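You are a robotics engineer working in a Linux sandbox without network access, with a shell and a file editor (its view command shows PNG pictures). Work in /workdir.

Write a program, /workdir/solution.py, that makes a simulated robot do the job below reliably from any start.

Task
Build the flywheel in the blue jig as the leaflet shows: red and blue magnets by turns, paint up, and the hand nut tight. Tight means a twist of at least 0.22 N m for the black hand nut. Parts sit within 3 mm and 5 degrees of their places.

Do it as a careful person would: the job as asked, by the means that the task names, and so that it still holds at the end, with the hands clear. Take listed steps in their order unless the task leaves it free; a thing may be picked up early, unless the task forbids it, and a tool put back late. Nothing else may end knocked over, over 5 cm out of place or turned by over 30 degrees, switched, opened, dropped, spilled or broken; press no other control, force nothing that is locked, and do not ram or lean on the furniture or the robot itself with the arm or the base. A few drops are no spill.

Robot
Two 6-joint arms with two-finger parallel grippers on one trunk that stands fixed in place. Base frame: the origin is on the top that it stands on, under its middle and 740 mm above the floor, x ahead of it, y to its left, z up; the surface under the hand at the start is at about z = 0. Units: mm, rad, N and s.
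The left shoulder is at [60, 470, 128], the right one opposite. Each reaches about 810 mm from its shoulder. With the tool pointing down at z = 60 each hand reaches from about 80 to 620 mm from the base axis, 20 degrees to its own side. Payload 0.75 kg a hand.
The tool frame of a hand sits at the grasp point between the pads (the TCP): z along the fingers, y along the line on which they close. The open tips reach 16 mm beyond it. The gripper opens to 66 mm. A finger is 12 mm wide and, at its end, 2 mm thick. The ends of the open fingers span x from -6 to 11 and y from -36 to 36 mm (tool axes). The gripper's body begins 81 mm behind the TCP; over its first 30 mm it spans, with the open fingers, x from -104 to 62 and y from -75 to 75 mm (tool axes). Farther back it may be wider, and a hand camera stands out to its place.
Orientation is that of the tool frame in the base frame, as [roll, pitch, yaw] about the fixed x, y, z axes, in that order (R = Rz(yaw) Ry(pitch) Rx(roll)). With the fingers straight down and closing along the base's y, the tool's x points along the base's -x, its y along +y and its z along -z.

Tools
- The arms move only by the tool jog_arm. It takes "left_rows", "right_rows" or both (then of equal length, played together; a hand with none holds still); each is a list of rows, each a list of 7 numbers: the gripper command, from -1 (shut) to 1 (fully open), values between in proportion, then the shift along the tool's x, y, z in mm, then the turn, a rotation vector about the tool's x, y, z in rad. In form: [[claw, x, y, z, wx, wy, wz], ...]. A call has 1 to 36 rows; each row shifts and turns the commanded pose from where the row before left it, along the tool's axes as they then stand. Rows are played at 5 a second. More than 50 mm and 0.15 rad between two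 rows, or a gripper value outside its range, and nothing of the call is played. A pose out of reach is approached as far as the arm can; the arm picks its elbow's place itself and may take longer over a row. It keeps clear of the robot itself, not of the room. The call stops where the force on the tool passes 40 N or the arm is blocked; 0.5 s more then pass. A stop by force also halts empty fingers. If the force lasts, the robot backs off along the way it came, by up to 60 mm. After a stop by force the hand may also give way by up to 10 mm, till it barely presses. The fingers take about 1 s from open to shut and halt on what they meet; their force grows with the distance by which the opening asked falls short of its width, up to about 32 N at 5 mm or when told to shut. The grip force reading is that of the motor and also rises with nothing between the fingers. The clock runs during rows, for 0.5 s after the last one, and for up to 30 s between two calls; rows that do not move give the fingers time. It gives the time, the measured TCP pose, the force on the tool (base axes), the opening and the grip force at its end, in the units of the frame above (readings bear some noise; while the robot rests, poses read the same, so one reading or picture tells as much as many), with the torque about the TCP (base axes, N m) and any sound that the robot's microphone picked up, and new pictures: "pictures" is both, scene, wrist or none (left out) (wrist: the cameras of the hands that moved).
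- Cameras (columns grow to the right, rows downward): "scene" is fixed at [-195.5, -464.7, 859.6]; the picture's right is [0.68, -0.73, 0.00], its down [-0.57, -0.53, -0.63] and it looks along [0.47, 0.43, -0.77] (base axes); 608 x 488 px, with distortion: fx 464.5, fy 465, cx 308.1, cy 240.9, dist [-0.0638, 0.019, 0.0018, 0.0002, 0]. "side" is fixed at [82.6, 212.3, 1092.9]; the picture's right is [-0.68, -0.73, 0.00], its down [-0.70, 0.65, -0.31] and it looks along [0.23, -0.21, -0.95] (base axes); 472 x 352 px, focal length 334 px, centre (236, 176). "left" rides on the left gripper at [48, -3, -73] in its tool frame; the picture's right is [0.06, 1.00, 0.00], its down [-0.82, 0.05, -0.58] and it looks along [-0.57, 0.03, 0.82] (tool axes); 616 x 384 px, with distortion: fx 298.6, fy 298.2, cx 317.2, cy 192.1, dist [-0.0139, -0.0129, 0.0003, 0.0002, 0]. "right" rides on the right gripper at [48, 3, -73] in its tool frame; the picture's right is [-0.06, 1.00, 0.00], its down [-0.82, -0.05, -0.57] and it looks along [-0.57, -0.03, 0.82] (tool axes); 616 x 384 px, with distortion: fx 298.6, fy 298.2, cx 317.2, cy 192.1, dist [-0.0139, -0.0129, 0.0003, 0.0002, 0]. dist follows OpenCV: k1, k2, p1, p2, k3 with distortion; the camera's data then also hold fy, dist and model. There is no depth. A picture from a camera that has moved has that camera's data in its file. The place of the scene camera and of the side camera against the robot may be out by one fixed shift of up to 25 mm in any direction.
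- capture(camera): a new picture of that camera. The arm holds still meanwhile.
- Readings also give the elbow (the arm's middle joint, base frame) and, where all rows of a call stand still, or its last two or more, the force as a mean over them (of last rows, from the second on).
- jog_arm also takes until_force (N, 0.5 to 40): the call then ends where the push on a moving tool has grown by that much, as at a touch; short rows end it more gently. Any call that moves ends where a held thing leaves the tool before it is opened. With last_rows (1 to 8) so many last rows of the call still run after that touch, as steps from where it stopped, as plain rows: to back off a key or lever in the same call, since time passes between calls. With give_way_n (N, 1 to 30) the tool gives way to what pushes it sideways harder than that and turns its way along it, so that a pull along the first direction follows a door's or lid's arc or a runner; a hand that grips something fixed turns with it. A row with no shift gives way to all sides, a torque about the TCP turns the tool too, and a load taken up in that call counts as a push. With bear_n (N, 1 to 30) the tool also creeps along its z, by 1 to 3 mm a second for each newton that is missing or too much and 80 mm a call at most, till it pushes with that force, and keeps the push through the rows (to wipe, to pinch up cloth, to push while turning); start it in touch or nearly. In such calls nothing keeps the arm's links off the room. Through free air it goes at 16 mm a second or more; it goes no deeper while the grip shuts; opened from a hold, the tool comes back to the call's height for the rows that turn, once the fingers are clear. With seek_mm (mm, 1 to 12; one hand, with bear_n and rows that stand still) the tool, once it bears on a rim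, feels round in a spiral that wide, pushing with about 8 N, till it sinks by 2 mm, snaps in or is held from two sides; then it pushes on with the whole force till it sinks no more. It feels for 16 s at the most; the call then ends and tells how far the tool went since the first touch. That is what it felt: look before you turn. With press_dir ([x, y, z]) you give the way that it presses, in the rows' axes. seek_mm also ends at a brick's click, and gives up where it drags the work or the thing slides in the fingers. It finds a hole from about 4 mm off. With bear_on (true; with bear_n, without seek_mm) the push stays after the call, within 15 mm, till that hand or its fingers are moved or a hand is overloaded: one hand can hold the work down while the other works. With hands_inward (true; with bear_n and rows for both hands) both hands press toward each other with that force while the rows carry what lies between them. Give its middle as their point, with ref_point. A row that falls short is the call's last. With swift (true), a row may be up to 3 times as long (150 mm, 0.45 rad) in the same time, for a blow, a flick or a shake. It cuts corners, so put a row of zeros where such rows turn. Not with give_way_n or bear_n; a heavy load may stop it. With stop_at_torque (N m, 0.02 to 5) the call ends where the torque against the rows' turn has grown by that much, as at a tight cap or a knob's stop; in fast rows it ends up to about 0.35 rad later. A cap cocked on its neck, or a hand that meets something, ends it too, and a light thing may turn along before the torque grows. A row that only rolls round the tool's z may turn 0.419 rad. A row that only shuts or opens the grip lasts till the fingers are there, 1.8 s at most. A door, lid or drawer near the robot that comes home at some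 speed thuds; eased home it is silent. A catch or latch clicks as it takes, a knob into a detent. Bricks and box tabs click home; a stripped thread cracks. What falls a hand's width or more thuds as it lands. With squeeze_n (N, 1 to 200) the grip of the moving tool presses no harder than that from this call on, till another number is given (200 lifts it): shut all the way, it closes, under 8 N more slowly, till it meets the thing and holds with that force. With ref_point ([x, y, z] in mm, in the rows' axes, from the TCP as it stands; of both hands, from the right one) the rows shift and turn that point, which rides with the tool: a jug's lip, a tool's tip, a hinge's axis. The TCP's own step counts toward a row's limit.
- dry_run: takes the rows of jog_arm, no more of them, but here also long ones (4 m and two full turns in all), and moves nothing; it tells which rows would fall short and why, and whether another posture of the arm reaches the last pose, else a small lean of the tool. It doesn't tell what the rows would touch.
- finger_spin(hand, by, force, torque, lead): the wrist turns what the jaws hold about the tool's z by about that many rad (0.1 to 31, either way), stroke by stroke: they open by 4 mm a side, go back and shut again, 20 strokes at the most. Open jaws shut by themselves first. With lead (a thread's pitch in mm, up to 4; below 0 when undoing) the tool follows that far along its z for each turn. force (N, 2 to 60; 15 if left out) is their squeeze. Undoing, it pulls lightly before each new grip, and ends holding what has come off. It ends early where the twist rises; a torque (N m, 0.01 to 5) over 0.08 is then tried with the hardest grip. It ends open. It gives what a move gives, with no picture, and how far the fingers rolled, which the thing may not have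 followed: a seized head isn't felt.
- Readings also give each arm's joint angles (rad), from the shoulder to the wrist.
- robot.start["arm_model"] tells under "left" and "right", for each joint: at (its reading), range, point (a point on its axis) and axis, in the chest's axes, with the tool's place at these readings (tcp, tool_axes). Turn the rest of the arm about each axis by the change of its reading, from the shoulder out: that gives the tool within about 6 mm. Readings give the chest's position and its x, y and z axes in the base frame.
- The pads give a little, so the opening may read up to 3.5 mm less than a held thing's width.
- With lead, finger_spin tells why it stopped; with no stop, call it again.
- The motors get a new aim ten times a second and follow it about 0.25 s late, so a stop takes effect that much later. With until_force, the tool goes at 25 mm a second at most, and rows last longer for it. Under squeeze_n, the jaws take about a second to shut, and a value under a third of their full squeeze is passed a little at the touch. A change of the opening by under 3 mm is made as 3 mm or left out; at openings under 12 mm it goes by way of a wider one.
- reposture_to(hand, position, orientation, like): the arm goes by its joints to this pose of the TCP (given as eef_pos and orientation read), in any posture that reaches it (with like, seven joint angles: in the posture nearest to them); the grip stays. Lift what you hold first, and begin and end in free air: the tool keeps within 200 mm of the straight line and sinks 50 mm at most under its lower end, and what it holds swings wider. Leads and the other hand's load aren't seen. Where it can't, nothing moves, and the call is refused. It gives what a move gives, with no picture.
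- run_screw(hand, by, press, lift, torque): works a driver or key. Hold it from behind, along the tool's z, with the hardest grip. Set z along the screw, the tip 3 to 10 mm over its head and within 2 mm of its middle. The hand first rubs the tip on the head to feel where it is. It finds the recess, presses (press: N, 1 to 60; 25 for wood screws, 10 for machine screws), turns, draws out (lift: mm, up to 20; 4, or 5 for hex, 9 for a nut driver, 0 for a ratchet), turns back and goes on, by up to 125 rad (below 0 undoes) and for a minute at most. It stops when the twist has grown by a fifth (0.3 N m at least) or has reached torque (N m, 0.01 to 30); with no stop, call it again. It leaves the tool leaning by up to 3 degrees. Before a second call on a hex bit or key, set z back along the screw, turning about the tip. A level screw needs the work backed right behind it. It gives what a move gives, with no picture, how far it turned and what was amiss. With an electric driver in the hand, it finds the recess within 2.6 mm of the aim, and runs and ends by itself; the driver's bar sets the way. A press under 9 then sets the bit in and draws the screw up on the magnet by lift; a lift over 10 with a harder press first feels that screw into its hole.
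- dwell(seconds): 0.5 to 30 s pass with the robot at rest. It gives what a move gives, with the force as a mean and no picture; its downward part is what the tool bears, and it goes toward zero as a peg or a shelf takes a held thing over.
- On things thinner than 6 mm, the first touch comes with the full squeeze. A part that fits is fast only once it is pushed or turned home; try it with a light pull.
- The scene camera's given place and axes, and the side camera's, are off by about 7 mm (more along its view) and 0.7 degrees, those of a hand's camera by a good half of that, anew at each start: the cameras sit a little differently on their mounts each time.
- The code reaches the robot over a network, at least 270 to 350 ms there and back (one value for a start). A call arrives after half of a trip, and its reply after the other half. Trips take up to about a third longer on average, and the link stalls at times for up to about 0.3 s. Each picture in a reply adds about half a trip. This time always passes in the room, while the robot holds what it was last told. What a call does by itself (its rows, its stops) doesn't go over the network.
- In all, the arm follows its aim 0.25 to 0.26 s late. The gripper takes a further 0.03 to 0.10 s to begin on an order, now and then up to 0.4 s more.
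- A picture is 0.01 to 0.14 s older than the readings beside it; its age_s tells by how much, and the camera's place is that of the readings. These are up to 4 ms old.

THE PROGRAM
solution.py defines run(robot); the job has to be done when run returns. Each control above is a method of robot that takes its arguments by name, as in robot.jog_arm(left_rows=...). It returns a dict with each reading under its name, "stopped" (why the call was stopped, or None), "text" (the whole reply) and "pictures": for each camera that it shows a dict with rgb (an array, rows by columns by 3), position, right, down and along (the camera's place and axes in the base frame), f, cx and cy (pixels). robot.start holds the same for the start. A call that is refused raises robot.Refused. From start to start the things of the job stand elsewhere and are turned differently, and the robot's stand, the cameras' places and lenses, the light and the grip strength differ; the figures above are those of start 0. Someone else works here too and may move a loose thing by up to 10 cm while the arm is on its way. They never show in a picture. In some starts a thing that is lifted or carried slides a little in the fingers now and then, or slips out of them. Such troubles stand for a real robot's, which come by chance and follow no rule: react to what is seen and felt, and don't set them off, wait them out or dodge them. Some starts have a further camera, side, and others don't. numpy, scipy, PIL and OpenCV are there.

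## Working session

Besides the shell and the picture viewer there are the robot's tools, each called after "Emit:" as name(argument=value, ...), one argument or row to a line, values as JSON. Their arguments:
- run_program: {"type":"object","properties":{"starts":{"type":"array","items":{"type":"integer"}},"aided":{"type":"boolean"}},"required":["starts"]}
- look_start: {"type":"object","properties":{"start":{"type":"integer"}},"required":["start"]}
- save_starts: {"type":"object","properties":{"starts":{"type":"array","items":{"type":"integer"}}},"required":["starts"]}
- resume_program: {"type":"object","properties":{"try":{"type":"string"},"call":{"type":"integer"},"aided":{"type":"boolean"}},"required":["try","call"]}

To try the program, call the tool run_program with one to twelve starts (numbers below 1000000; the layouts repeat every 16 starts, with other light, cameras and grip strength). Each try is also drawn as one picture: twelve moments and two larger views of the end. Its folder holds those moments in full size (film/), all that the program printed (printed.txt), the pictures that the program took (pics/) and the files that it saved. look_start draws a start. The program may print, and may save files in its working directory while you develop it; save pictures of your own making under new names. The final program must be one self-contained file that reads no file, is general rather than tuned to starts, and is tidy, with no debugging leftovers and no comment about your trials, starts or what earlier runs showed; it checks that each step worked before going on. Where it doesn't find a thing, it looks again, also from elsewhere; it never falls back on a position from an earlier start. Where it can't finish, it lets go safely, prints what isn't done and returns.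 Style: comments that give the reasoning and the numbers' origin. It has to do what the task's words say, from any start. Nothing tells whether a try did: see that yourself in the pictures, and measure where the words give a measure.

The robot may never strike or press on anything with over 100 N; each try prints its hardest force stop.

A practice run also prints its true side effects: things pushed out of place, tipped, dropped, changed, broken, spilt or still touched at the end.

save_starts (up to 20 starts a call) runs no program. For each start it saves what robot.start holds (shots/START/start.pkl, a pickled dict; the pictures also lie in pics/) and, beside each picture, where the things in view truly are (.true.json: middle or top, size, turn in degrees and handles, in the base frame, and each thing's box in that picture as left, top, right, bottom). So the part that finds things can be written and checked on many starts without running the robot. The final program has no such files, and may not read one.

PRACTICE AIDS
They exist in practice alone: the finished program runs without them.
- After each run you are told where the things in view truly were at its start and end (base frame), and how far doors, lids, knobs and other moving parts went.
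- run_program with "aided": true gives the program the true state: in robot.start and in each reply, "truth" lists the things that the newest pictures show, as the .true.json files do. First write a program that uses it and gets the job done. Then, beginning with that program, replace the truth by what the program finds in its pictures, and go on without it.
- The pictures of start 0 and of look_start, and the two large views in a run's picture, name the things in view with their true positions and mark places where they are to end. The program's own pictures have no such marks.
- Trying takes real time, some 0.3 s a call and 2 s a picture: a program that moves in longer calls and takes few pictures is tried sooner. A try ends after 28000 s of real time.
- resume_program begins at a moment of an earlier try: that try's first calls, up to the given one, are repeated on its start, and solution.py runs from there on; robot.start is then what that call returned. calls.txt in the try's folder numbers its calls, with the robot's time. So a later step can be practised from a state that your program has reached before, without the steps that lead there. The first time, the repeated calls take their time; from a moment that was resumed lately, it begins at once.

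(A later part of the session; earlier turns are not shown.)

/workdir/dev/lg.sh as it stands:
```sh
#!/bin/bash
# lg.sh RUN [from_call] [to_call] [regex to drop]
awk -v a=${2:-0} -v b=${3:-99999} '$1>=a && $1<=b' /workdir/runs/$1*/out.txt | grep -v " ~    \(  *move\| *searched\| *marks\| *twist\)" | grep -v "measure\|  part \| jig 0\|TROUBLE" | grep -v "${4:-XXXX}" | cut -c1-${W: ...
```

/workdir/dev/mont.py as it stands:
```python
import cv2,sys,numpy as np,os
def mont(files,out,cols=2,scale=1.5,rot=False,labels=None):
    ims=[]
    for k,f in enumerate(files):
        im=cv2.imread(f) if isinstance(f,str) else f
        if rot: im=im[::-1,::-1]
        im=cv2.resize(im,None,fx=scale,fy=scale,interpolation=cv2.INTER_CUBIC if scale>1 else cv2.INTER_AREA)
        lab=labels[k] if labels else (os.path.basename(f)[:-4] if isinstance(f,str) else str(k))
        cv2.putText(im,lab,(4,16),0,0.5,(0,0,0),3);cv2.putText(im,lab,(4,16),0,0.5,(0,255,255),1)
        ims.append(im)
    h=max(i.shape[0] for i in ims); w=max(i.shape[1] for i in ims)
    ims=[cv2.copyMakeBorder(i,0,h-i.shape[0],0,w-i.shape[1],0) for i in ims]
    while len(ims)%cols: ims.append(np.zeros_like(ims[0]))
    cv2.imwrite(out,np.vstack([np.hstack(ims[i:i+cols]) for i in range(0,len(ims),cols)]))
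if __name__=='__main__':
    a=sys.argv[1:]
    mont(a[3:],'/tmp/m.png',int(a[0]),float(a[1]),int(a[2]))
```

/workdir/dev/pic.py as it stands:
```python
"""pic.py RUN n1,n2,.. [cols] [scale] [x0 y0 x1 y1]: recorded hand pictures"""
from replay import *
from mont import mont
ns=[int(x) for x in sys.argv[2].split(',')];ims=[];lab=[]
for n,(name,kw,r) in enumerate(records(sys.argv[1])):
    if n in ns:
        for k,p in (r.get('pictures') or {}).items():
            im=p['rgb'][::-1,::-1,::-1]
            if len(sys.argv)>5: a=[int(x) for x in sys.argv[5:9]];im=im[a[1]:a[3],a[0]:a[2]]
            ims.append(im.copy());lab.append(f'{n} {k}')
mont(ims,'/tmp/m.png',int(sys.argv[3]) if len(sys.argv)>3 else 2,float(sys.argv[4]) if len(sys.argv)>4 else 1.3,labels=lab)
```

```bash
cd /workdir; W=140 dev/lg.sh 022_start114 195 199 'overlap'; W=140 dev/lg.sh 022_start114 250 255 'overlap' | tail -24; cd dev;  python3 pic.py 022_start114 198,199,254,255,364,365 3 1
```

```text
195 742    fit rivet 0.03 = 0.16 0.16, 1.00 (374.9 -427.5 16.1 t62.3 h-2.3) [-14.9 -6.9 10.2|1.6 62.3 -2.0]
195 742    fit rivet 0.05 = 0.24 0.19, 1.00 (377.8 -432.3 16.6 t79.9 h4.3) [-10.9 -10.5 7.5|-3.1 79.9 3.6]
195 742    fit rivet 0.05 = 0.24 0.23, 1.00 (402.0 -427.8 35.7 t179.2 h-107.1) [2.3 -6.8 13.7|133.4 -120.1 -0.9]
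195 742    marks [0.07 0.08 0.06]
195 742   found rivet 0.37 (231.8 -318.6 -0.0 t0.0 h0.0)
196 745    fit rivet 0.09 = 0.31 0.29, 1.00 (230.0 -325.7 0.3 t0.2 h-0.0) [-1.8 -7.1 0.3|-0.2 0.1 -0.0]
196 745    fit rivet 0.37 = 0.69 0.53, 1.00 (215.8 -337.4 1.8 t80.0 h-15.2) [-5.5 -21.7 -7.2|10.6 79.6 -12.7]
196 745    fit rivet 0.08 = 0.29 0.29, 1.00 (235.1 -333.9 21.7 t179.8 h-12.7) [3.4 -15.3 -0.3|-105.7 145.5 -0.0]
196 745    fit rivet 0.09 = 0.31 0.29, 1.00 (230.0 -325.7 0.3 t0.2 h-0.0) [-1.8 -7.1 0.3|-0.2 0.1 -0.0]
196 745    fit rivet 0.37 = 0.63 0.59, 1.00 (216.6 -340.3 -0.2 t74.5 h-17.4) [-4.6 -22.9 -8.2|-3.1 74.7 -14.8]
196 745    fit rivet 0.17 = 0.41 0.42, 1.00 (232.9 -334.3 0.8 t20.9 h1.4) [0.3 -11.9 0.1|-20.4 -4.2 1.4]
197 750    fit rivet 0.07 = 0.26 0.28, 1.00 (230.5 -338.4 0.8 t21.3 h1.3) [-2.7 -16.1 0.0|-20.1 -7.2 1.3]
197 750    fit rivet 0.03 = 0.21 0.13, 1.00 (233.1 -330.5 0.1 t0.8 h0.0) [1.3 -11.8 0.1|-0.8 -0.3 0.0]
197 750    fit rivet 0.03 = 0.21 0.13, 1.00 (233.1 -330.5 0.1 t0.8 h0.0) [1.3 -11.8 0.1|-0.8 -0.3 0.0]
197 750    marks [0.09 0.05 0.04]
197 750   found rivet 0.37 (222.9 -339.3 -0.0 t0.0 h0.0)
198 753    fit rivet 0.16 = 0.43 0.37, 1.00 (227.1 -336.7 -0.2 t0.1 h0.1) [4.3 2.5 -0.2|0.0 0.1 0.1]
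198 753    fit rivet 0.26 = 0.52 0.50, 1.00 (233.1 -359.6 2.3 t80.7 h92.4) [9.7 -9.5 -6.9|-64.0 61.4 75.3]
198 753    fit rivet 0.18 = 0.49 0.36, 1.00 (230.3 -336.8 22.0 t179.2 h163.7) [7.3 2.6 0.0|-133.7 120.3 1.3]
198 753    fit rivet 0.16 = 0.43 0.37, 1.00 (227.1 -336.7 -0.2 t0.1 h0.1) [4.3 2.5 -0.2|0.0 0.1 0.1]
198 753    fit rivet 0.23 = 0.50 0.46, 1.00 (232.8 -359.8 2.8 t83.6 h81.5) [9.7 -9.6 -6.9|-69.3 57.1 65.6]
198 753    fit rivet 0.23 = 0.52 0.44, 1.00 (229.2 -338.6 23.0 t170.9 h25.0) [7.2 2.2 1.1|-128.9 112.6 2.9]
199 758    fit rivet 0.07 = 0.31 0.22, 1.00 (231.2 -343.0 -0.3 t0.5 h0.1) [8.4 -3.7 -0.3|-0.2 0.4 0.1]
199 758    fit rivet 0.07 = 0.31 0.22, 1.00 (231.2 -343.0 -0.3 t0.5 h0.1) [8.4 -3.7 -0.3|-0.2 0.4 0.1]
199 758    marks [0.1  0.09]
199 758 SEARCH rivet [ 313.58 -190.63    0.  ] 600
252 1006    fit rivet 0.09 = 0.33 0.28, 1.00 (391.5 -269.0 36.0 t179.5 h30.9) [9.6 -0.2 6.7|61.9 84.6 -51.7]
252 1006    fit rivet 0.13 = 0.43 0.30, 1.00 (372.2 -270.1 16.7 t80.6 h0.0) [1.1 -1.2 0.2|-0.0 0.6 0.0]
252 1006    fit rivet 0.20 = 0.50 0.40, 1.00 (381.2 -252.6 1.1 t25.7 h1.3) [0.1 11.6 -7.2|21.7 -74.2 -16.4]
252 1006    fit rivet 0.17 = 0.48 0.35, 1.00 (371.9 -271.2 19.2 t87.7 h-0.4) [0.9 -2.4 1.4|0.0 7.7 -0.4]
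253 1011    fit rivet 0.06 = 0.26 0.24, 1.00 (373.0 -273.5 19.4 t87.7 h0.6) [2.0 -4.4 1.6|-0.1 7.7 0.7]
253 1011    fit rivet 0.08 = 0.31 0.24, 1.00 (371.6 -267.0 16.6 t80.9 h-2.1) [0.5 1.5 0.1|0.1 0.8 -2.1]
253 1011    fit rivet 0.08 = 0.31 0.24, 1.00 (371.6 -267.0 16.5 t80.9 h-2.1) [0.4 1.5 0.1|0.1 0.9 -2.2]
253 1011    fit rivet 0.06 = 0.30 0.20, 1.00 (391.6 -266.2 13.8 t0.9 h-0.0) [9.8 2.7 6.5|-0.1 -79.1 0.0]
253 1011    marks [0.08 0.09 0.08 0.07]
253 1011   found rivet 0.45 (245.5 -340.9 5.0 t0.0 h0.0)
254 1015    fit rivet 0.23 = 0.54 0.43, 1.00 (245.3 -339.0 4.9 t1.2 h0.0) [-0.1 2.1 -0.1|-1.1 0.5 0.0]
254 1015    fit rivet 0.23 = 0.51 0.45, 1.00 (246.7 -353.0 7.4 t80.7 h95.6) [0.1 -1.3 -6.8|-66.1 60.0 77.8]
254 1015    fit rivet 0.18 = 0.41 0.43, 1.00 (246.2 -354.4 16.2 t80.3 h99.0) [-1.0 -2.8 2.1|-68.1 58.1 80.7]
254 1015    fit rivet 0.25 = 0.64 0.39, 1.00 (263.7 -332.7 27.6 t179.1 h-64.7) [18.2 8.3 0.6|-154.7 -90.5 -0.8]
254 1015    fit rivet 0.17 = 0.49 0.35, 1.00 (247.3 -335.9 36.1 t179.3 h-163.2) [1.8 5.1 9.1|-37.3 -176.0 -1.1]
254 1015    fit rivet 0.23 = 0.54 0.43, 1.00 (245.3 -339.0 4.9 t1.2 h0.0) [-0.1 2.1 -0.1|-1.1 0.5 0.0]
254 1015    fit rivet 0.08 = 0.42 0.18, 1.00 (265.9 -332.0 28.0 t170.1 h124.1) [18.5 8.8 1.1|-150.8 -88.5 13.4]
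254 1015    fit rivet 0.25 = 0.53 0.48, 1.00 (240.2 -338.7 4.2 t11.7 h0.1) [-3.1 2.3 -1.0|-0.8 11.7 0.1]
255 1021    fit rivet 0.09 = 0.33 0.29, 1.00 (240.7 -340.7 5.1 t1.1 h-0.0) [-4.6 0.3 0.1|-0.4 1.0 -0.0]
255 1021    fit rivet 0.09 = 0.31 0.30, 1.00 (234.2 -339.5 4.2 t11.0 h0.1) [-9.2 1.3 -1.0|0.0 11.0 0.1]
255 1021    fit rivet 0.09 = 0.33 0.29, 1.00 (240.7 -340.7 5.1 t1.1 h-0.0) [-4.6 0.3 0.1|-0.4 1.0 -0.0]
255 1021    fit rivet 0.10 = 0.35 0.28, 1.00 (245.7 -359.9 15.9 t80.1 h100.3) [-1.8 -8.4 1.8|-68.8 57.3 81.7]
255 1021    marks [0.15 0.12 0.13 0.12]
255 1021 SEARCH rivet [ 313.58 -190.63    0.  ] 600
```

View /tmp/m.png

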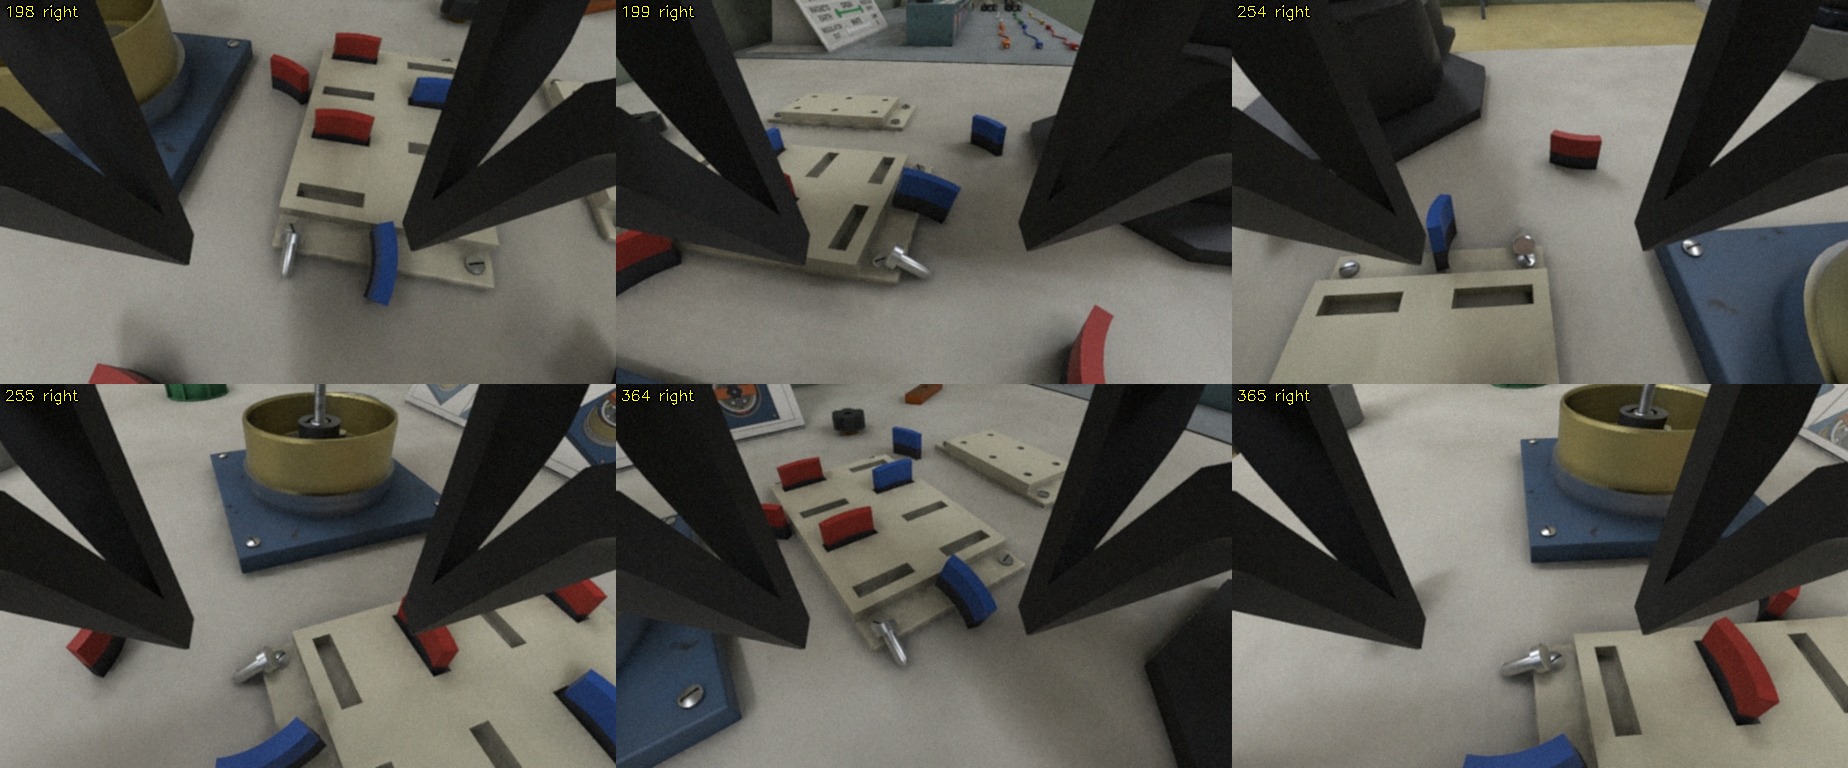

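```bash
cd /workdir; grep "  part rivet" runs/022_start125/out.txt; W=140 dev/lg.sh 022_start125 116 119 'overlapXX' | tail -32; W=140 dev/lg.sh 022_start125 292 295 'overlapXX' | tail -26; cd dev;  python3 pic.py 022_start125 118,119,294,295 2 1
```

```text
31 141   part rivet 0.62 (449.1 -358.4 -0.0 t0.0 h0.0)
31 141   part rivet 0.62 (119.1 -281.5 -0.0 t0.0 h0.0)
31 141   part rivet 0.59 (183.6 -253.2 -0.0 t0.0 h0.0)
31 141   part rivet 0.56 (416.2 -445.5 -0.0 t0.0 h0.0)
31 141   part rivet 0.55 (482.2 -173.4 -0.0 t0.0 h0.0)
31 141   part rivet 0.53 (464.9 -467.7 -0.0 t0.0 h0.0)
117 433    check seated 0.42 = 0.73 0.58, 1.00 [-0.1 -0.1 -0.2|0.1 -0.1 -0.2] proud 0.43 = 0.71 0.60 [-1.0 -1.0 1.7|-0.1 -1.7 -0.2]
117 433 PART rivet 0.55 (482.2 -173.4 -0.0 t0.0 h0.0) ('right', 0.1)
118 438    fit rivet 0.27 = 0.56 0.49, 1.00 (480.0 -172.4 0.3 t0.5 h0.0) [-2.2 0.9 0.3|0.4 0.1 0.0]
118 438 ~      overlap 0.00 gap 0.3
118 438    fit rivet 0.12 = 0.37 0.32, 1.00 (502.0 -159.0 2.8 t79.5 h-146.9) [10.7 8.5 -6.2|97.2 28.9 -116.8]
118 438 ~      overlap 0.00 gap 0.6
118 438    fit rivet 0.09 = 0.34 0.27, 1.00 (486.4 -168.8 22.6 t179.9 h-56.5) [4.2 4.7 0.6|-178.9 18.8 -0.1]
118 438 ~      overlap 0.00 gap 0.6
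118 438    fit rivet 0.27 = 0.56 0.49, 1.00 (480.0 -172.4 0.3 t0.5 h0.0) [-2.2 0.9 0.3|0.4 0.1 0.0]
118 438 ~      overlap 0.00 gap 0.3
118 438    fit rivet 0.41 = 0.69 0.60, 1.00 (485.9 -168.5 1.8 t20.6 h-1.1) [0.5 2.7 1.1|12.1 -16.7 -1.1]
118 438 ~      overlap 0.00 gap 1.3
118 438    fit rivet 0.41 = 0.69 0.60, 1.00 (485.9 -168.5 1.8 t20.6 h-1.1) [0.5 2.7 1.1|12.1 -16.7 -1.1]
118 438 ~      overlap 0.00 gap 1.3
119 443    fit rivet 0.08 = 0.31 0.27, 1.00 (486.5 -166.0 1.9 t19.5 h-1.1) [1.3 5.2 1.3|11.7 -15.6 -1.1]
119 443    fit rivet 0.08 = 0.31 0.27, 1.00 (486.5 -166.0 1.9 t19.5 h-1.1) [1.3 5.2 1.3|11.7 -15.6 -1.1]
119 443    fit rivet 0.12 = 0.37 0.32, 1.00 (480.7 -170.8 -0.1 t0.8 h-0.0) [-1.6 2.5 -0.1|0.7 -0.5 -0.0]
119 443    fit rivet 0.12 = 0.37 0.32, 1.00 (480.7 -170.8 -0.1 t0.8 h-0.0) [-1.6 2.5 -0.1|0.7 -0.5 -0.0]
119 443    marks [0.15 0.15 0.18 0.15]
119 443 SEARCH rivet [ 482.22 -173.43   11.  ] 120
292 1230    fit rivet 0.31 = 0.58 0.53, 1.00 (480.5 -171.5 1.0 t2.0 h-0.1) [-0.3 0.5 1.0|1.8 0.9 -0.1]
292 1230 ~      overlap 0.00 gap 0.9
293 1236    fit rivet 0.50 = 0.69 0.71, 1.00 (480.1 -174.1 0.2 t0.1 h-0.0) [-0.8 -1.7 0.2|-0.1 0.1 -0.0]
293 1236    fit rivet 0.50 = 0.69 0.72, 1.00 (479.9 -174.6 0.5 t0.8 h-0.1) [-1.0 -2.1 0.5|-0.5 0.6 -0.1]
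293 1236    fit rivet 0.50 = 0.69 0.72, 1.00 (479.9 -174.6 0.5 t0.8 h-0.1) [-1.0 -2.1 0.5|-0.5 0.6 -0.1]
293 1236    fit rivet 0.50 = 0.69 0.71, 1.00 (480.1 -174.1 0.2 t0.1 h-0.0) [-0.8 -1.7 0.2|-0.1 0.1 -0.0]
293 1236    marks [0.37 0.31 0.31 0.32]
293 1236 PART rivet 1.37 (480.1 -174.1 0.2 t0.1 h-0.0) ('right', 0.1)
294 1240    fit rivet 0.30 = 0.58 0.51, 1.00 (480.2 -172.9 0.4 t0.6 h-0.0) [0.2 1.3 0.2|-0.2 0.4 -0.0]
294 1240 ~      overlap 0.00 gap 0.4
294 1240    fit rivet 0.12 = 0.38 0.32, 1.00 (502.1 -158.2 2.7 t79.7 h-145.2) [13.1 9.7 -6.6|96.3 30.1 -115.6]
294 1240 ~      overlap 0.00 gap 0.5
294 1240    fit rivet 0.11 = 0.35 0.31, 1.00 (485.5 -168.6 22.2 t179.4 h-93.8) [5.5 5.4 -0.0|-37.3 175.5 -0.8]
294 1240 ~      overlap 0.00 gap 0.2
294 1240    fit rivet 0.30 = 0.58 0.52, 1.00 (480.1 -172.9 0.6 t0.7 h-0.0) [0.1 1.2 0.3|-0.3 0.5 -0.0]
294 1240 ~      overlap 0.00 gap 0.6
294 1240    fit rivet 0.41 = 0.69 0.60, 1.00 (486.7 -168.6 1.9 t21.6 h-1.3) [3.2 3.2 0.9|12.2 -18.0 -1.3]
294 1240 ~      overlap 0.00 gap 1.4
294 1240    fit rivet 0.41 = 0.69 0.59, 1.00 (486.7 -168.5 1.8 t21.6 h-1.3) [3.2 3.3 0.7|12.3 -18.0 -1.3]
294 1240 ~      overlap 0.00 gap 1.3
295 1245    fit rivet 0.09 = 0.35 0.26, 1.00 (485.5 -167.2 2.1 t18.4 h-1.3) [2.2 5.3 1.3|8.3 -16.6 -1.3]
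295 1245    fit rivet 0.09 = 0.35 0.25, 1.00 (486.1 -167.3 2.1 t19.7 h-1.2) [2.6 5.3 1.2|8.2 -18.1 -1.2]
295 1245    fit rivet 0.13 = 0.38 0.34, 1.00 (480.3 -171.3 -0.0 t0.4 h0.0) [0.2 2.9 -0.3|-0.3 0.1 0.0]
295 1245    fit rivet 0.13 = 0.38 0.34, 1.00 (480.2 -171.2 0.1 t0.5 h0.0) [0.1 3.0 -0.2|-0.3 0.2 0.0]
295 1245    marks [0.15 0.15 0.2  0.17]
295 1245 SEARCH rivet [ 480.1  -174.05   11.24] 120
```

View /tmp/m.png

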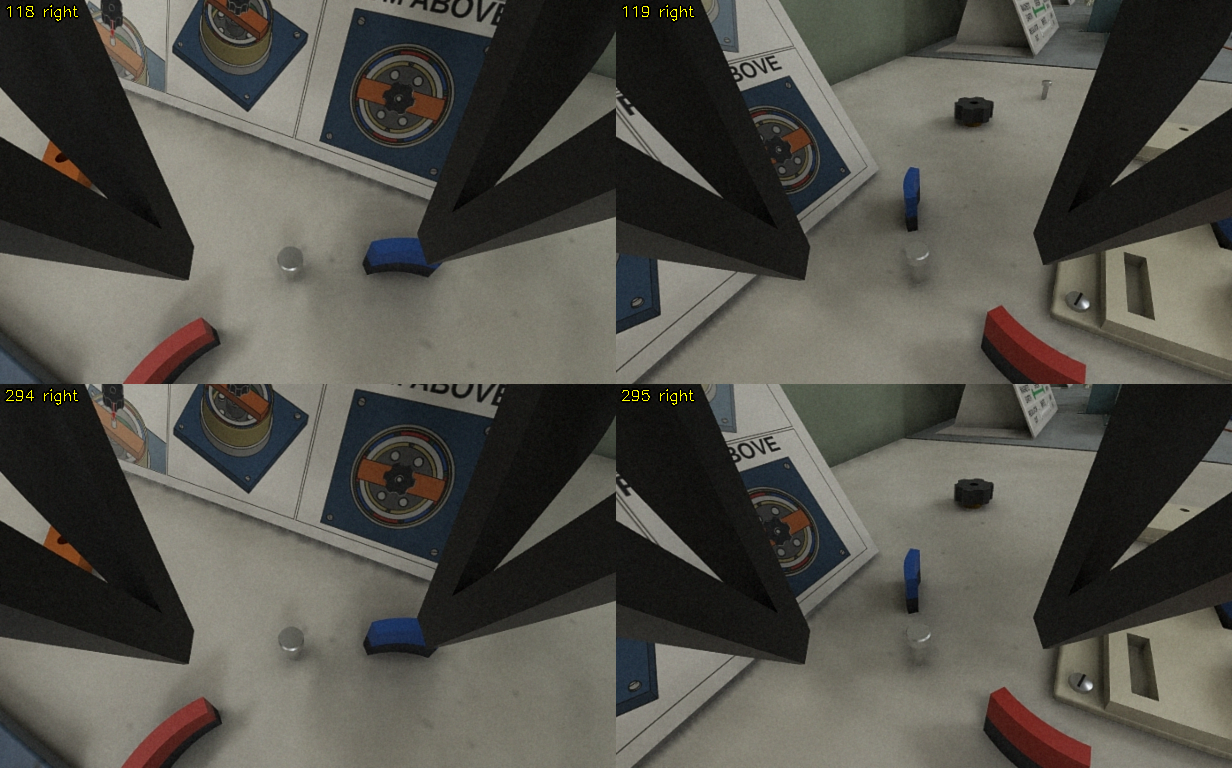

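```bash
cd /workdir; cat src/c_vision.py
```

```text
# ------------------------------------------------------------------ vision

DIRECTIONS = 8
# Hue (degrees: middle, half width), least saturation, and brightness (least, most) relative to the table.
COLOURS = {"red": (0, 11, .5, .15, 9), "orange": (22, 11, .6, .2, 9), "brass": (47, 14, .35, .2, 9),
           "green": (140, 30, .3, .12, 9), "blue": (218, 22, .27, .14, 9),
           "cream": (58, 25, .1, .6, 1.5), "black": (0, 360, -1, -1, .33), "grey": (0, 360, -1, .08, .72)}
# How far (px) from the model an edge is looked for, round by round.
FINE, COARSE = (2.5, 2, 1.5, 1.2, 1, .8, .8), (6, 5, 4, 3, 2.5, 2, 1.5, 1.2, 1, .8, .8)


def sample(image, uv):
    """The image's values at pixel positions of any shape, interpolated; 0 outside it."""
    flat = uv.reshape(-1, 2).astype(np.float32)
    rows = np.vstack([flat, np.zeros((256 - len(flat) % 256, 2), np.float32)]).reshape(-1, 256, 2)
    values = cv2.remap(image, rows, None, cv2.INTER_LINEAR).reshape(rows.shape[0] * 256, -1)
    return values[:len(flat)].reshape(uv.shape[:-1] + image.shape[2:])


def step_up(value, at, width):
    return np.clip((value - at) / width + .5, 0, 1)


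class Picture:
    """One picture with its lens, and what is worked out from it. `pose` is the camera's, and
    `free` marks the pixels that the fingers don't cover."""

    def __init__(self, data):
        self.rgb = data["rgb"]
        self.focal = np.array([data["f"], data.get("fy", data["f"])], float)
        self.centre = np.array([data["cx"], data["cy"]], float)
        self.lens = np.array(data.get("dist", np.zeros(5)), float)
        self.pose = shift(*data["position"])
        self.pose[:3, :3] = Rotation.from_matrix(np.array([data["right"], data["down"], data["along"]]).T).as_matrix()
        self.free = np.ones(self.rgb.shape[:2], np.uint8)
        self.maps = {}

    def forget(self):
        """Drops what is quickly worked out again, to save memory."""
        self.maps = {}
        for name in ("gradients", "hsv"):
            self.__dict__.pop(name, None)

    def pixels(self, points):
        """Where points given in the camera's frame show."""
        x = points[..., :2] / np.maximum(points[..., 2:], 1)
        r2, k = np.minimum((x * x).sum(-1, keepdims=True), 2.5), self.lens
        x = x * (1 + k[0] * r2 + k[1] * r2 * r2) + 2 * x[..., :1] * x[..., 1:] * k[[2, 3]] + (r2 + 2 * x * x) * k[[3, 2]]
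        return x * self.focal + self.centre

    def project(self, points):
        return self.pixels(apply(inverse(self.pose), points))

    def rays(self, uv):
        """Lines of sight in the camera's frame, scaled to depth 1."""
        x = ((np.asarray(uv, float) - self.centre) / self.focal).reshape(-1, 1, 2)
        x = cv2.undistortPoints(x, np.eye(3), self.lens).reshape(np.shape(uv))
        return np.concatenate([x, np.ones(x.shape[:-1] + (1,))], -1)

    def ground(self, uv, z):
        """Where the lines of sight through these pixels meet the height z."""
        rays = self.rays(uv) @ self.pose[:3, :3].T
        return self.pose[:3, 3] + rays * (z - self.pose[2, 3]) / np.minimum(rays[..., 2:], -1e-3)

    def inside(self, uv, border=3):
        return ((uv > border) & (uv < np.array(self.rgb.shape[1::-1]) - 1 - border)).all(-1)

    def sees(self, points):
        uv = self.project(points)
        return self.inside(uv) & (sample(self.free, uv) > 0)

    def cover(self, corners, mask=None, grow=2):
        """Clears the mask (by default `free`) over the convex body with these corners, given in the camera's frame."""
        corners = corners[corners[:, 2] > 8]
        if len(corners) > 2:
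            hull = cv2.convexHull(np.clip(self.pixels(corners), -5e3, 5e3).round().astype(np.int32))
            cv2.fillConvexPoly(self.free if mask is None else mask, hull, 0)
            cv2.polylines(self.free if mask is None else mask, [hull], True, 0, 2 * grow + 1)

    @cached_property
    def gradients(self):
        """Colour gradients (x, y) at a fine and a coarse scale. Shadows and stains are as steep
        at both, true edges only at the fine one."""
        image = self.rgb.astype(np.float32)
        blurred = [cv2.GaussianBlur(image, (0, 0), sigma) for sigma in (.6, 2.5)]
        return [[cv2.Sobel(b, -1, dx, 1 - dx, scale=1 / 8) for dx in (1, 0)] for b in blurred]

    @cached_property
    def faintest(self):
        """The gradient that counts as half an edge: a little over the grain of this camera."""
        grain = np.median(abs(self.gradients[0][0][::4, ::4] - self.gradients[1][0][::4, ::4]))
        return max(.7, 2.2 * grain)

    @cached_property
    def edge_maps(self):
        """For each direction of the normal, how surely (0 to 255) a sharp edge runs within a pixel."""
        strengths = []
        x, y = np.meshgrid(np.arange(-3., 4), np.arange(-3., 4))
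        mean = np.full((1, 3), 1 / 3)
        for a in np.arange(DIRECTIONS) * np.pi / DIRECTIONS:
            c, s = np.cos(a), np.sin(a)
            along = np.exp(-(x * c + y * s) ** 2 / .4 - (y * c - x * s) ** 2 / 4).astype(np.float32)
            fine, coarse = (cv2.addWeighted(gx, c, gy, s, 0) for gx, gy in self.gradients)
            fine = cv2.filter2D(fine, -1, along / along.sum())
            strengths.append([cv2.sqrt(cv2.transform(g * g, mean)) for g in (fine, coarse)])
        strongest = np.max([fine for fine, _ in strengths], 0) + 1e-3
        maps = []
        for fine, coarse in strengths:
            sharp = np.maximum(fine - coarse, 0) ** 2
            aligned = np.square(np.square(np.square(fine / strongest)))
            sure = 255 * aligned * sharp / (sharp + self.faintest ** 2)
            maps.append(cv2.GaussianBlur(cv2.dilate(sure, np.ones((3, 3))) * .6 + sure * .4, (0, 0), .6).astype(np.uint8))
        return np.array(maps)

    @cached_property
    def hsv(self):
        """Hue, saturation and brightness, with the table (the common pale colour) taken as white."""
        some = self.rgb[::6, ::6][self.free[::6, ::6] > 0].astype(np.float32)
        level = some.max(1)
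        pale = some[(some.min(1) > .7 * level) & (level >= np.median(level))]
        white = np.median(pale, 0) if len(pale) > 30 else np.full(3, 170)
        return cv2.cvtColor(cv2.blur(self.rgb, (3, 3)).astype(np.float32) / white.astype(np.float32), cv2.COLOR_RGB2HSV)

    def colour(self, name):
        """How surely (0 to 255) each pixel has that colour."""
        if name not in self.maps:
            middle, half, least, darkest, brightest = COLOURS[name]
            hue, saturation, value = cv2.split(self.hsv)
            sure = (step_up(-abs(wrapped(hue - middle, 360)), -half, 8) * step_up(saturation, least, .15)
                    * step_up(value, darkest, .08) * step_up(-value, -brightest, .15))
            if least < 0:  # the neutral tones; the colour of very dark pixels is mostly grain
                sure *= step_up(-saturation * value, -.13, .08)
            self.maps[name] = (255 * sure).astype(np.uint8)
        return self.maps[name]


class Sighting:
    """A rigid group of shapes in one picture.

    `camera` is the camera's pose in the frame in which poses are given (the table's, or the tool's
    for a held part). `members` are (shape, pose in the group) and `screens` (shape, pose) are things
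    that may hide them. For a held part the fingers are among the screens, as some of it is in front."""

    def __init__(self, picture, camera, members, screens=(), held=False):
        self.picture, self.to_camera, self.eye = picture, inverse(camera), camera[:3, 3]
        self.members = [(members, np.eye(4))] if isinstance(members, Shape) else members
        self.screens, self.held = screens, held
        self.middle = apply(self.members[0][1], self.members[0][0].middle)
        self.radius = self.members[0][0].radius

    def unhidden(self, pose, points):
        """Which of these points of the group show."""
        world = apply(pose, points)
        shown = np.ones(len(points), bool)
        for shape, place in [(s, pose @ p) for s, p in self.members] + list(self.screens):
            back = inverse(place)
            shown &= ~shape.hides(apply(back, world), apply(back, self.eye))
        return shown

    def edges(self, pose):
        eye = apply(inverse(pose), self.eye)
        edges = np.vstack([carried(p, s.outline(apply(inverse(p), eye))) for s, p in self.members])
        end_on = abs((unit(eye - edges[:, :3]) * edges[:, 3:]).sum(1)) > .97
        return edges[self.unhidden(pose, edges[:, :3]) & ~end_on]

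    def spots(self, pose):
        found = []
        for shape, place in self.members:
            for colour, points in shape.spots.items():
                points = apply(place, points)
                found.append((colour, points[self.unhidden(pose, points)]))
        return found

    def drawn(self, pose, edges):
        """Pixel positions and normals of edges."""
        M = self.to_camera @ pose
        uv = self.picture.pixels(apply(M, edges[:, :3]))
        along = unit(self.picture.pixels(apply(M, edges[:, :3] + .1 * edges[:, 3:])) - uv)
        return uv, along[:, ::-1] * (-1, 1)

    def usable(self, uv):
        return self.picture.inside(uv) & (self.held | (sample(self.picture.free, uv) > 0))

    def slide(self, pose, reach):
        """Slides the group's image by up to `reach` mm. Returns the best likeness (0 to 1) and the pose for it."""
        picture, M = self.picture, self.to_camera @ pose
        middle = apply(M, self.middle)
        r = int(np.clip(reach * picture.focal[0] / max(middle[2], 30), 1, 90))
        stride = 1 + r // 24
        uv, normals = self.drawn(pose, self.edges(pose))
        bins = np.round(np.arctan2(normals[:, 1], normals[:, 0]) * DIRECTIONS / np.pi).astype(int) % DIRECTIONS
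        edge_terms = [(picture.edge_maps[k], uv[bins == k]) for k in range(DIRECTIONS)]
        colour_terms = [(picture.colour(c), picture.pixels(apply(M, p))) for c, p in self.spots(pose)]
        likeness = self.mean_of(edge_terms, r, stride)
        if colour_terms:
            likeness = likeness * (.25 + .75 * self.mean_of(colour_terms, r, stride))
        row, column = np.unravel_index(likeness.argmax(), likeness.shape)
        ray = picture.rays(picture.pixels(middle) + stride * np.array([column, row]) - r)
        # A held part keeps its distance from the camera, a resting one its height.
        level = UP if self.held else self.to_camera[:3, 2]
        move = ray * (middle @ level) / (ray @ level + 1e-9) - middle
        return likeness.max(), shift(*self.to_camera[:3, :3].T @ move) @ pose

    def mean_of(self, terms, r, stride):
        """For each shift, the mean of the maps under their points. A point that can't be seen counts
        as a little against, so that a mere corner that happens to fit doesn't win."""
        height, width = self.picture.free.shape
        steps = np.arange(-r, r + 1, stride)
        (total, seen), count = np.zeros((2, len(steps), len(steps))), 0
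        for image, uv in terms:
            count += len(uv)
            if len(uv):
                u, v = (np.clip(uv[:, i], -999, 1999).round().astype(int)[:, None] + steps for i in (0, 1))
                ok = ((v >= 2) & (v < height - 2))[:, :, None] & ((u >= 2) & (u < width - 2))[:, None, :]
                index = np.clip(v, 0, height - 1)[:, :, None] * width + np.clip(u, 0, width - 1)[:, None, :]
                if not self.held:
                    ok &= self.picture.free.take(index) > 0
                total += (image.take(index) * ok).sum(0) / 255
                seen += ok.sum(0)
        return total / (.75 * seen + .25 * count + 1)

    def search(self, poses, reach, keep=1):
        """The likeliest of the poses, each slid into place, as (likeness, pose), best first.
        The look of a thing changes as it slides, so the better ones are drawn anew and slid again."""
        found = sorted((self.slide(pose, reach) for pose in poses), key=lambda f: -f[0])
        if reach > 4:
            found = sorted((self.slide(pose, 3) for _, pose in found[:max(keep, 8)]), key=lambda f: -f[0])
        return found[:keep]

    def match(self, uv, normals, tolerance):
        """For each model point, the way along its normal to the likeliest edge, and its weight (0 to 1)."""
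        steps = np.arange(-1, 1.01, 1 / round(5 * max(tolerance, 1))) * 2.5 * max(tolerance, 1)
        at = uv[:, None] + normals[:, None] * steps[:, None]
        along = normals[:, None, ::-1] * (-1.2, 1.2)

        def slope(gradient, points):
            return sample(gradient[0], points) * normals[:, None, :1] + sample(gradient[1], points) * normals[:, None, 1:]

        fine = norm(sum(slope(self.picture.gradients[0], at + k * along) for k in (-1, 0, 1))) / 3 ** 1.5
        coarse = norm(slope(self.picture.gradients[1], at)) / 3 ** .5
        before, peak, after = fine[:, :-2], fine[:, 1:-1], fine[:, 2:]
        between = np.clip(.5 * (before - after) / np.minimum(before - 2 * peak + after, -1e-6), -1, 1)
        offsets = steps[1:-1] + between * (steps[1] - steps[0])
        sharp = np.maximum(peak - coarse[:, 1:-1], 0) ** 2
        weights = ((peak >= before) & (peak > after)) * np.exp(-.5 * (offsets / tolerance) ** 2)
        weights *= sharp / (sharp + (1.5 * self.picture.faintest) ** 2)
        best = np.arange(len(uv)), weights.argmax(1)
        return offsets[best], weights[best]

    def refine(self, pose, sigma, prior=None, tolerances=FINE):
        """Fits the edges, starting at `pose`, while `sigma` holds the group near `prior`."""
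        prior = pose if prior is None else prior
        fit, edges = Fit(pose), None
        for i, tolerance in enumerate(tolerances):
            if i % 3 == 0:
                edges = self.edges(pose)
                shown = len(edges)
                edges = edges[self.usable(self.drawn(pose, edges)[0])]
            if len(edges) < 8:
                return Fit(pose)
            uv, normals = self.drawn(pose, edges)
            offsets, weights = self.match(uv, normals, tolerance)
            points = apply(pose, edges[:, :3])
            moved = self.picture.pixels(apply(self.to_camera, points + .01 * np.eye(3)[:, None]))
            by_shift = ((moved - uv) * normals).sum(-1).T / .01
            J = np.c_[by_shift, np.cross(points - apply(pose, self.middle), by_shift)]
            # Neighbouring points share their errors, so each counts as good to no better than the tolerance.
            weighted = J.T * weights / tolerance ** 2
            information, pull = weighted @ J, weighted @ offsets
            step = np.linalg.solve(information + np.diag(sigma ** -2.),
                                   pull + difference(pose, prior, self.middle) / sigma ** 2)
            pose = nudged(pose, step, self.middle)
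            fit = Fit(pose, weights, len(edges) / shown, information, pull - information @ step)
        return fit

    def best(self, poses, reach, sigma, keep=3):
        """The fit that the picture supports best, from the likeliest of these poses."""
        fits = [self.refine(pose, sigma, tolerances=COARSE[3:]) for _, pose in self.search(poses, reach, keep)]
        fit = max(fits, key=lambda f: f.evidence)
        fit.likeness = self.slide(fit.pose, .1)[0]
        return fit


class Fit:
    """A fitted pose; the share of the edges in view that were found (`support`), and the share of the
    edges that were in view (`seen`). `information` and `pull` keep what the picture alone says."""

    def __init__(self, pose, weights=np.zeros(1), seen=0., information=None, pull=None):
        self.pose, self.support, self.seen = pose, weights.mean(), seen
        self.evidence = (weights - .3).sum()  # an edge at a wrong place finds a weight of about 0.3
        self.information, self.pull, self.likeness = information, pull, 0.

    @property
    def mark(self):
        return self.likeness * self.support
```

```bash
cd /workdir; W=120 dev/lg.sh 022_start112 140 176 'overlap\|feel\|fit \|guide' | head -60
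```

```text
140 458 ~       truth steel rivet [296.0, 23.0, 33.0] yaw -172.0 tilt 0
142 465    check seated 0.78 = 0.89 0.88, 1.00 [-0.4 -0.2 0.1|0.0 0.0 0.3] proud 0.76 = 0.87 0.87 [-0.3 -1.6 1.9|0.3 0.8
142 465 PART rivet 0.51 (557.1 71.4 -0.0 t0.0 h0.0) ('left', 2.9)
145 481    marks [0.22 0.18 0.18 0.17]
145 481    plan cost 3.1 lean 20 opening 21 goal 2
147 489    at [  4.9    9.57 -14.53]
147 489 trouble: the fingers met something
148 491 PART rivet 1.22 (565.5 73.0 -0.4 t1.1 h-0.0) ('left', 4.6)
150 507    marks [0.17 0.22 0.19]
150 507 trouble: the rivet can't be reached
151 510 PART rivet 0.20 (575.0 76.4 1.2 t0.7 h0.0) None
153 518    marks [0.24 0.2  0.19]
153 518    plan cost 5.3 lean 20 opening 16.0 goal 25
156 531    at [  2.62   5.07 -11.62]
156 531 trouble: the fingers met something
157 534 PART rivet 1.24 (566.0 67.7 0.3 t1.2 h-0.0) ('left', 5.1)
159 546    marks [0.2  0.2  0.17]
159 546    plan cost 8.9 lean 30 opening 16.0 goal 0
161 554    at [  4.69   8.8  -13.11]
161 554 trouble: the fingers met something
162 556 PART rivet 1.20 (569.8 67.2 -0.7 t1.6 h-0.0) ('left', 8.8)
164 573    marks [0.2  0.23 0.18 0.21]
164 573 trouble: the rivet can't be reached
165 576 PART rivet 0.20 (574.4 76.9 -0.5 t0.6 h0.0) None
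167 584    marks [0.22 0.19 0.21]
167 584    plan cost 7.5 lean 20 opening 16.0 goal 25
170 596    at [  2.03   8.29 -12.3 ]
170 596 trouble: the fingers met something
171 599 PART rivet 1.22 (565.6 67.3 0.5 t0.4 h0.0) ('left', 7.2)
173 612    marks [0.21 0.18 0.18]
173 612 trouble: the rivet can't be reached
174 614 PART rivet 0.20 (574.8 65.9 0.3 t0.5 h0.0) None
174 614 SEARCH rivet [574.78  66.01  11.27] 120
```

```bash
cd /workdir; grep "  part rivet\|survey" runs/022_start112/out.txt;  cd dev;  python3 pic.py 022_start112 144,145,146,149,150,152 3 1
```

```text
28 122 survey 24 views; jig (324.2 7.2 0.0 t0.0 h-0.2) [('m', '(9.9 -189.6 0.0 t0.0 h0.0)'), ('r', '(24.4 -336.3 0.0 t0.0 h0.1)')] leaflet (244.4 -13.7 1.4 t0.5 h-1.4)
28 122   part rivet 0.74 (108.6 -268.6 -0.0 t0.0 h0.0)
28 122   part rivet 0.71 (504.3 -373.5 -0.0 t0.0 h0.0)
28 122   part rivet 0.62 (388.2 -388.7 -0.0 t0.0 h0.0)
28 122   part rivet 0.57 (499.5 -239.4 -0.0 t0.0 h0.0)
28 122   part rivet 0.52 (248.9 -333.2 -0.0 t0.0 h0.0)
28 122   part rivet 0.51 (557.1 71.4 -0.0 t0.0 h0.0)
```

View /tmp/m.png

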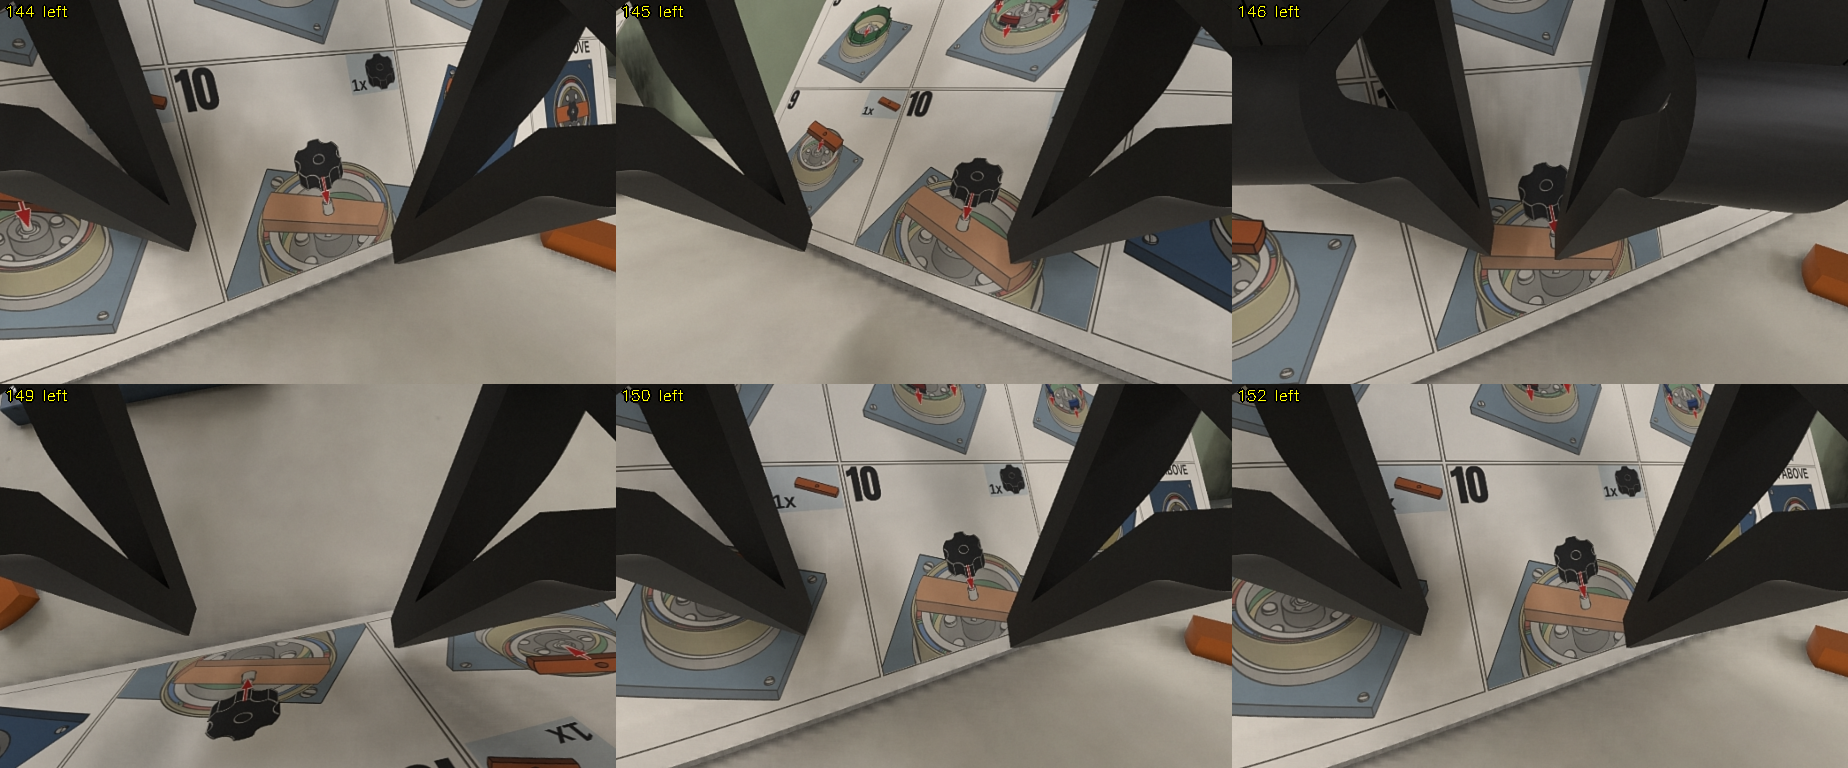

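```bash
cd /workdir; grep -h "survey" runs/0{17,18,22}_*/out.txt /dev/null | wc -l; for r in runs/0{18,22}_*; do s=${r##*start}; echo $((s%16)) $s $(grep -o "leaflet.*" $r/out.txt | head -1); done | sort -n; W=125 dev/lg.sh 022_start115 108 119 'overlap\|feel\|fit \|guide' | head -40; grep "^117 .*stopped" runs/022_start115/out.txt | head -1 | cut -c1-400
```

```text
36
0 112 leaflet (244.4 -13.7 1.4 t0.5 h-1.4)
0 96 leaflet (243.8 -12.4 1.5 t0.7 h-1.9)
1 113 leaflet (216.8 -61.8 2.7 t0.8 h-1.9)
1 97 leaflet (214.3 -62.7 3.6 t0.3 h-1.1)
2 114 leaflet (231.9 -6.8 2.2 t0.5 h0.9)
2 98 leaflet (231.9 -7.8 1.7 t0.5 h0.8)
3 115 leaflet (236.2 58.3 3.1 t0.5 h-0.5)
3 99 leaflet (234.3 56.9 3.0 t0.6 h0.9)
4 100 leaflet (214.4 -12.9 4.5 t0.3 h-6.3)
4 116 leaflet (219.6 -14.3 2.3 t0.8 h-4.7)
5 101 leaflet (207.2 -0.2 2.7 t0.6 h1.3)
5 117 leaflet (205.5 1.3 3.7 t0.5 h-1.2)
6 102 leaflet (210.3 -30.8 1.8 t0.9 h5.1)
6 118 leaflet (209.2 -31.2 2.0 t0.9 h4.9)
7 103 leaflet (228.0 17.9 3.2 t0.4 h1.6)
7 119 leaflet (218.6 21.4 4.2 t0.6 h0.2)
8 104 leaflet (219.7 7.4 1.7 t1.1 h-0.8)
9 121 leaflet (226.5 -12.8 3.1 t0.8 h-6.1)
13 109 leaflet (239.5 1.3 3.3 t0.6 h1.5)
13 125 leaflet (235.6 2.0 4.4 t0.7 h2.1)
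14 110 leaflet (213.4 -35.6 1.6 t0.8 h-3.4)
14 126 leaflet (208.4 -30.7 3.4 t0.6 h-5.7)
15 111 leaflet (221.5 -3.1 4.2 t0.6 h-7.4)
15 127 leaflet (233.2 -7.4 3.1 t0.8 h-5.0)
108 395 ~       truth steel rivet [85.0, -278.0, 11.0] yaw 173.0 tilt 1
108 395    grip 9.5 of 11.0
109 397 ~       truth steel rivet [85.0, -280.0, 37.0] yaw 173.0 tilt 1
109 397    deliver ('cost 0.6', '(-23.4 -13.5 22.0 t0.0 h105.0)')
110 405 ~       truth steel rivet [198.0, -4.0, 67.0] yaw -82.0 tilt 0
110 405    over [1.6 0.5 35.2|0.8 0.0 0.2]
111 407 ~       truth steel rivet [196.0, -4.0, 55.0] yaw -82.0 tilt 1
111 407    over [0.0 0.2 23.0|-0.0 -0.6 0.1]
112 409 ~       truth steel rivet [197.0, -3.0, 44.0] yaw -82.0 tilt 1
112 409    depth 12.2 [-0.1 -0.6 12.1|1.1 1.1 0.2]
112 409    room 4.6
113 411 ~       truth steel rivet [197.0, -4.0, 41.0] yaw -82.0 tilt 1
113 411    sink to 8.5
113 411    depth 8.7 [-0.5 0.2 8.5|1.2 0.6 0.2]
115 414 ~       truth steel rivet [196.0, -4.0, 33.0] yaw -72.0 tilt 0
119 425    check seated 0.65 = 0.85 0.76, 1.00 [-0.0 -0.5 -0.0|0.0 0.0 -0.3] proud 0.61 = 0.84 0.73 [1.4 -0.5 1.7|0.9 0.1 -0.
119 425 PART rivet 0.48 (568.8 -220.0 -0.0 t0.0 h0.0) ('right', 3.5)
117 421 trouble: the arm stopped: stopped in row 23 (right hand): the force on the tool passed its limit at 40 N (the readings are from after the stop); the commanded pose is now the measured one
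```

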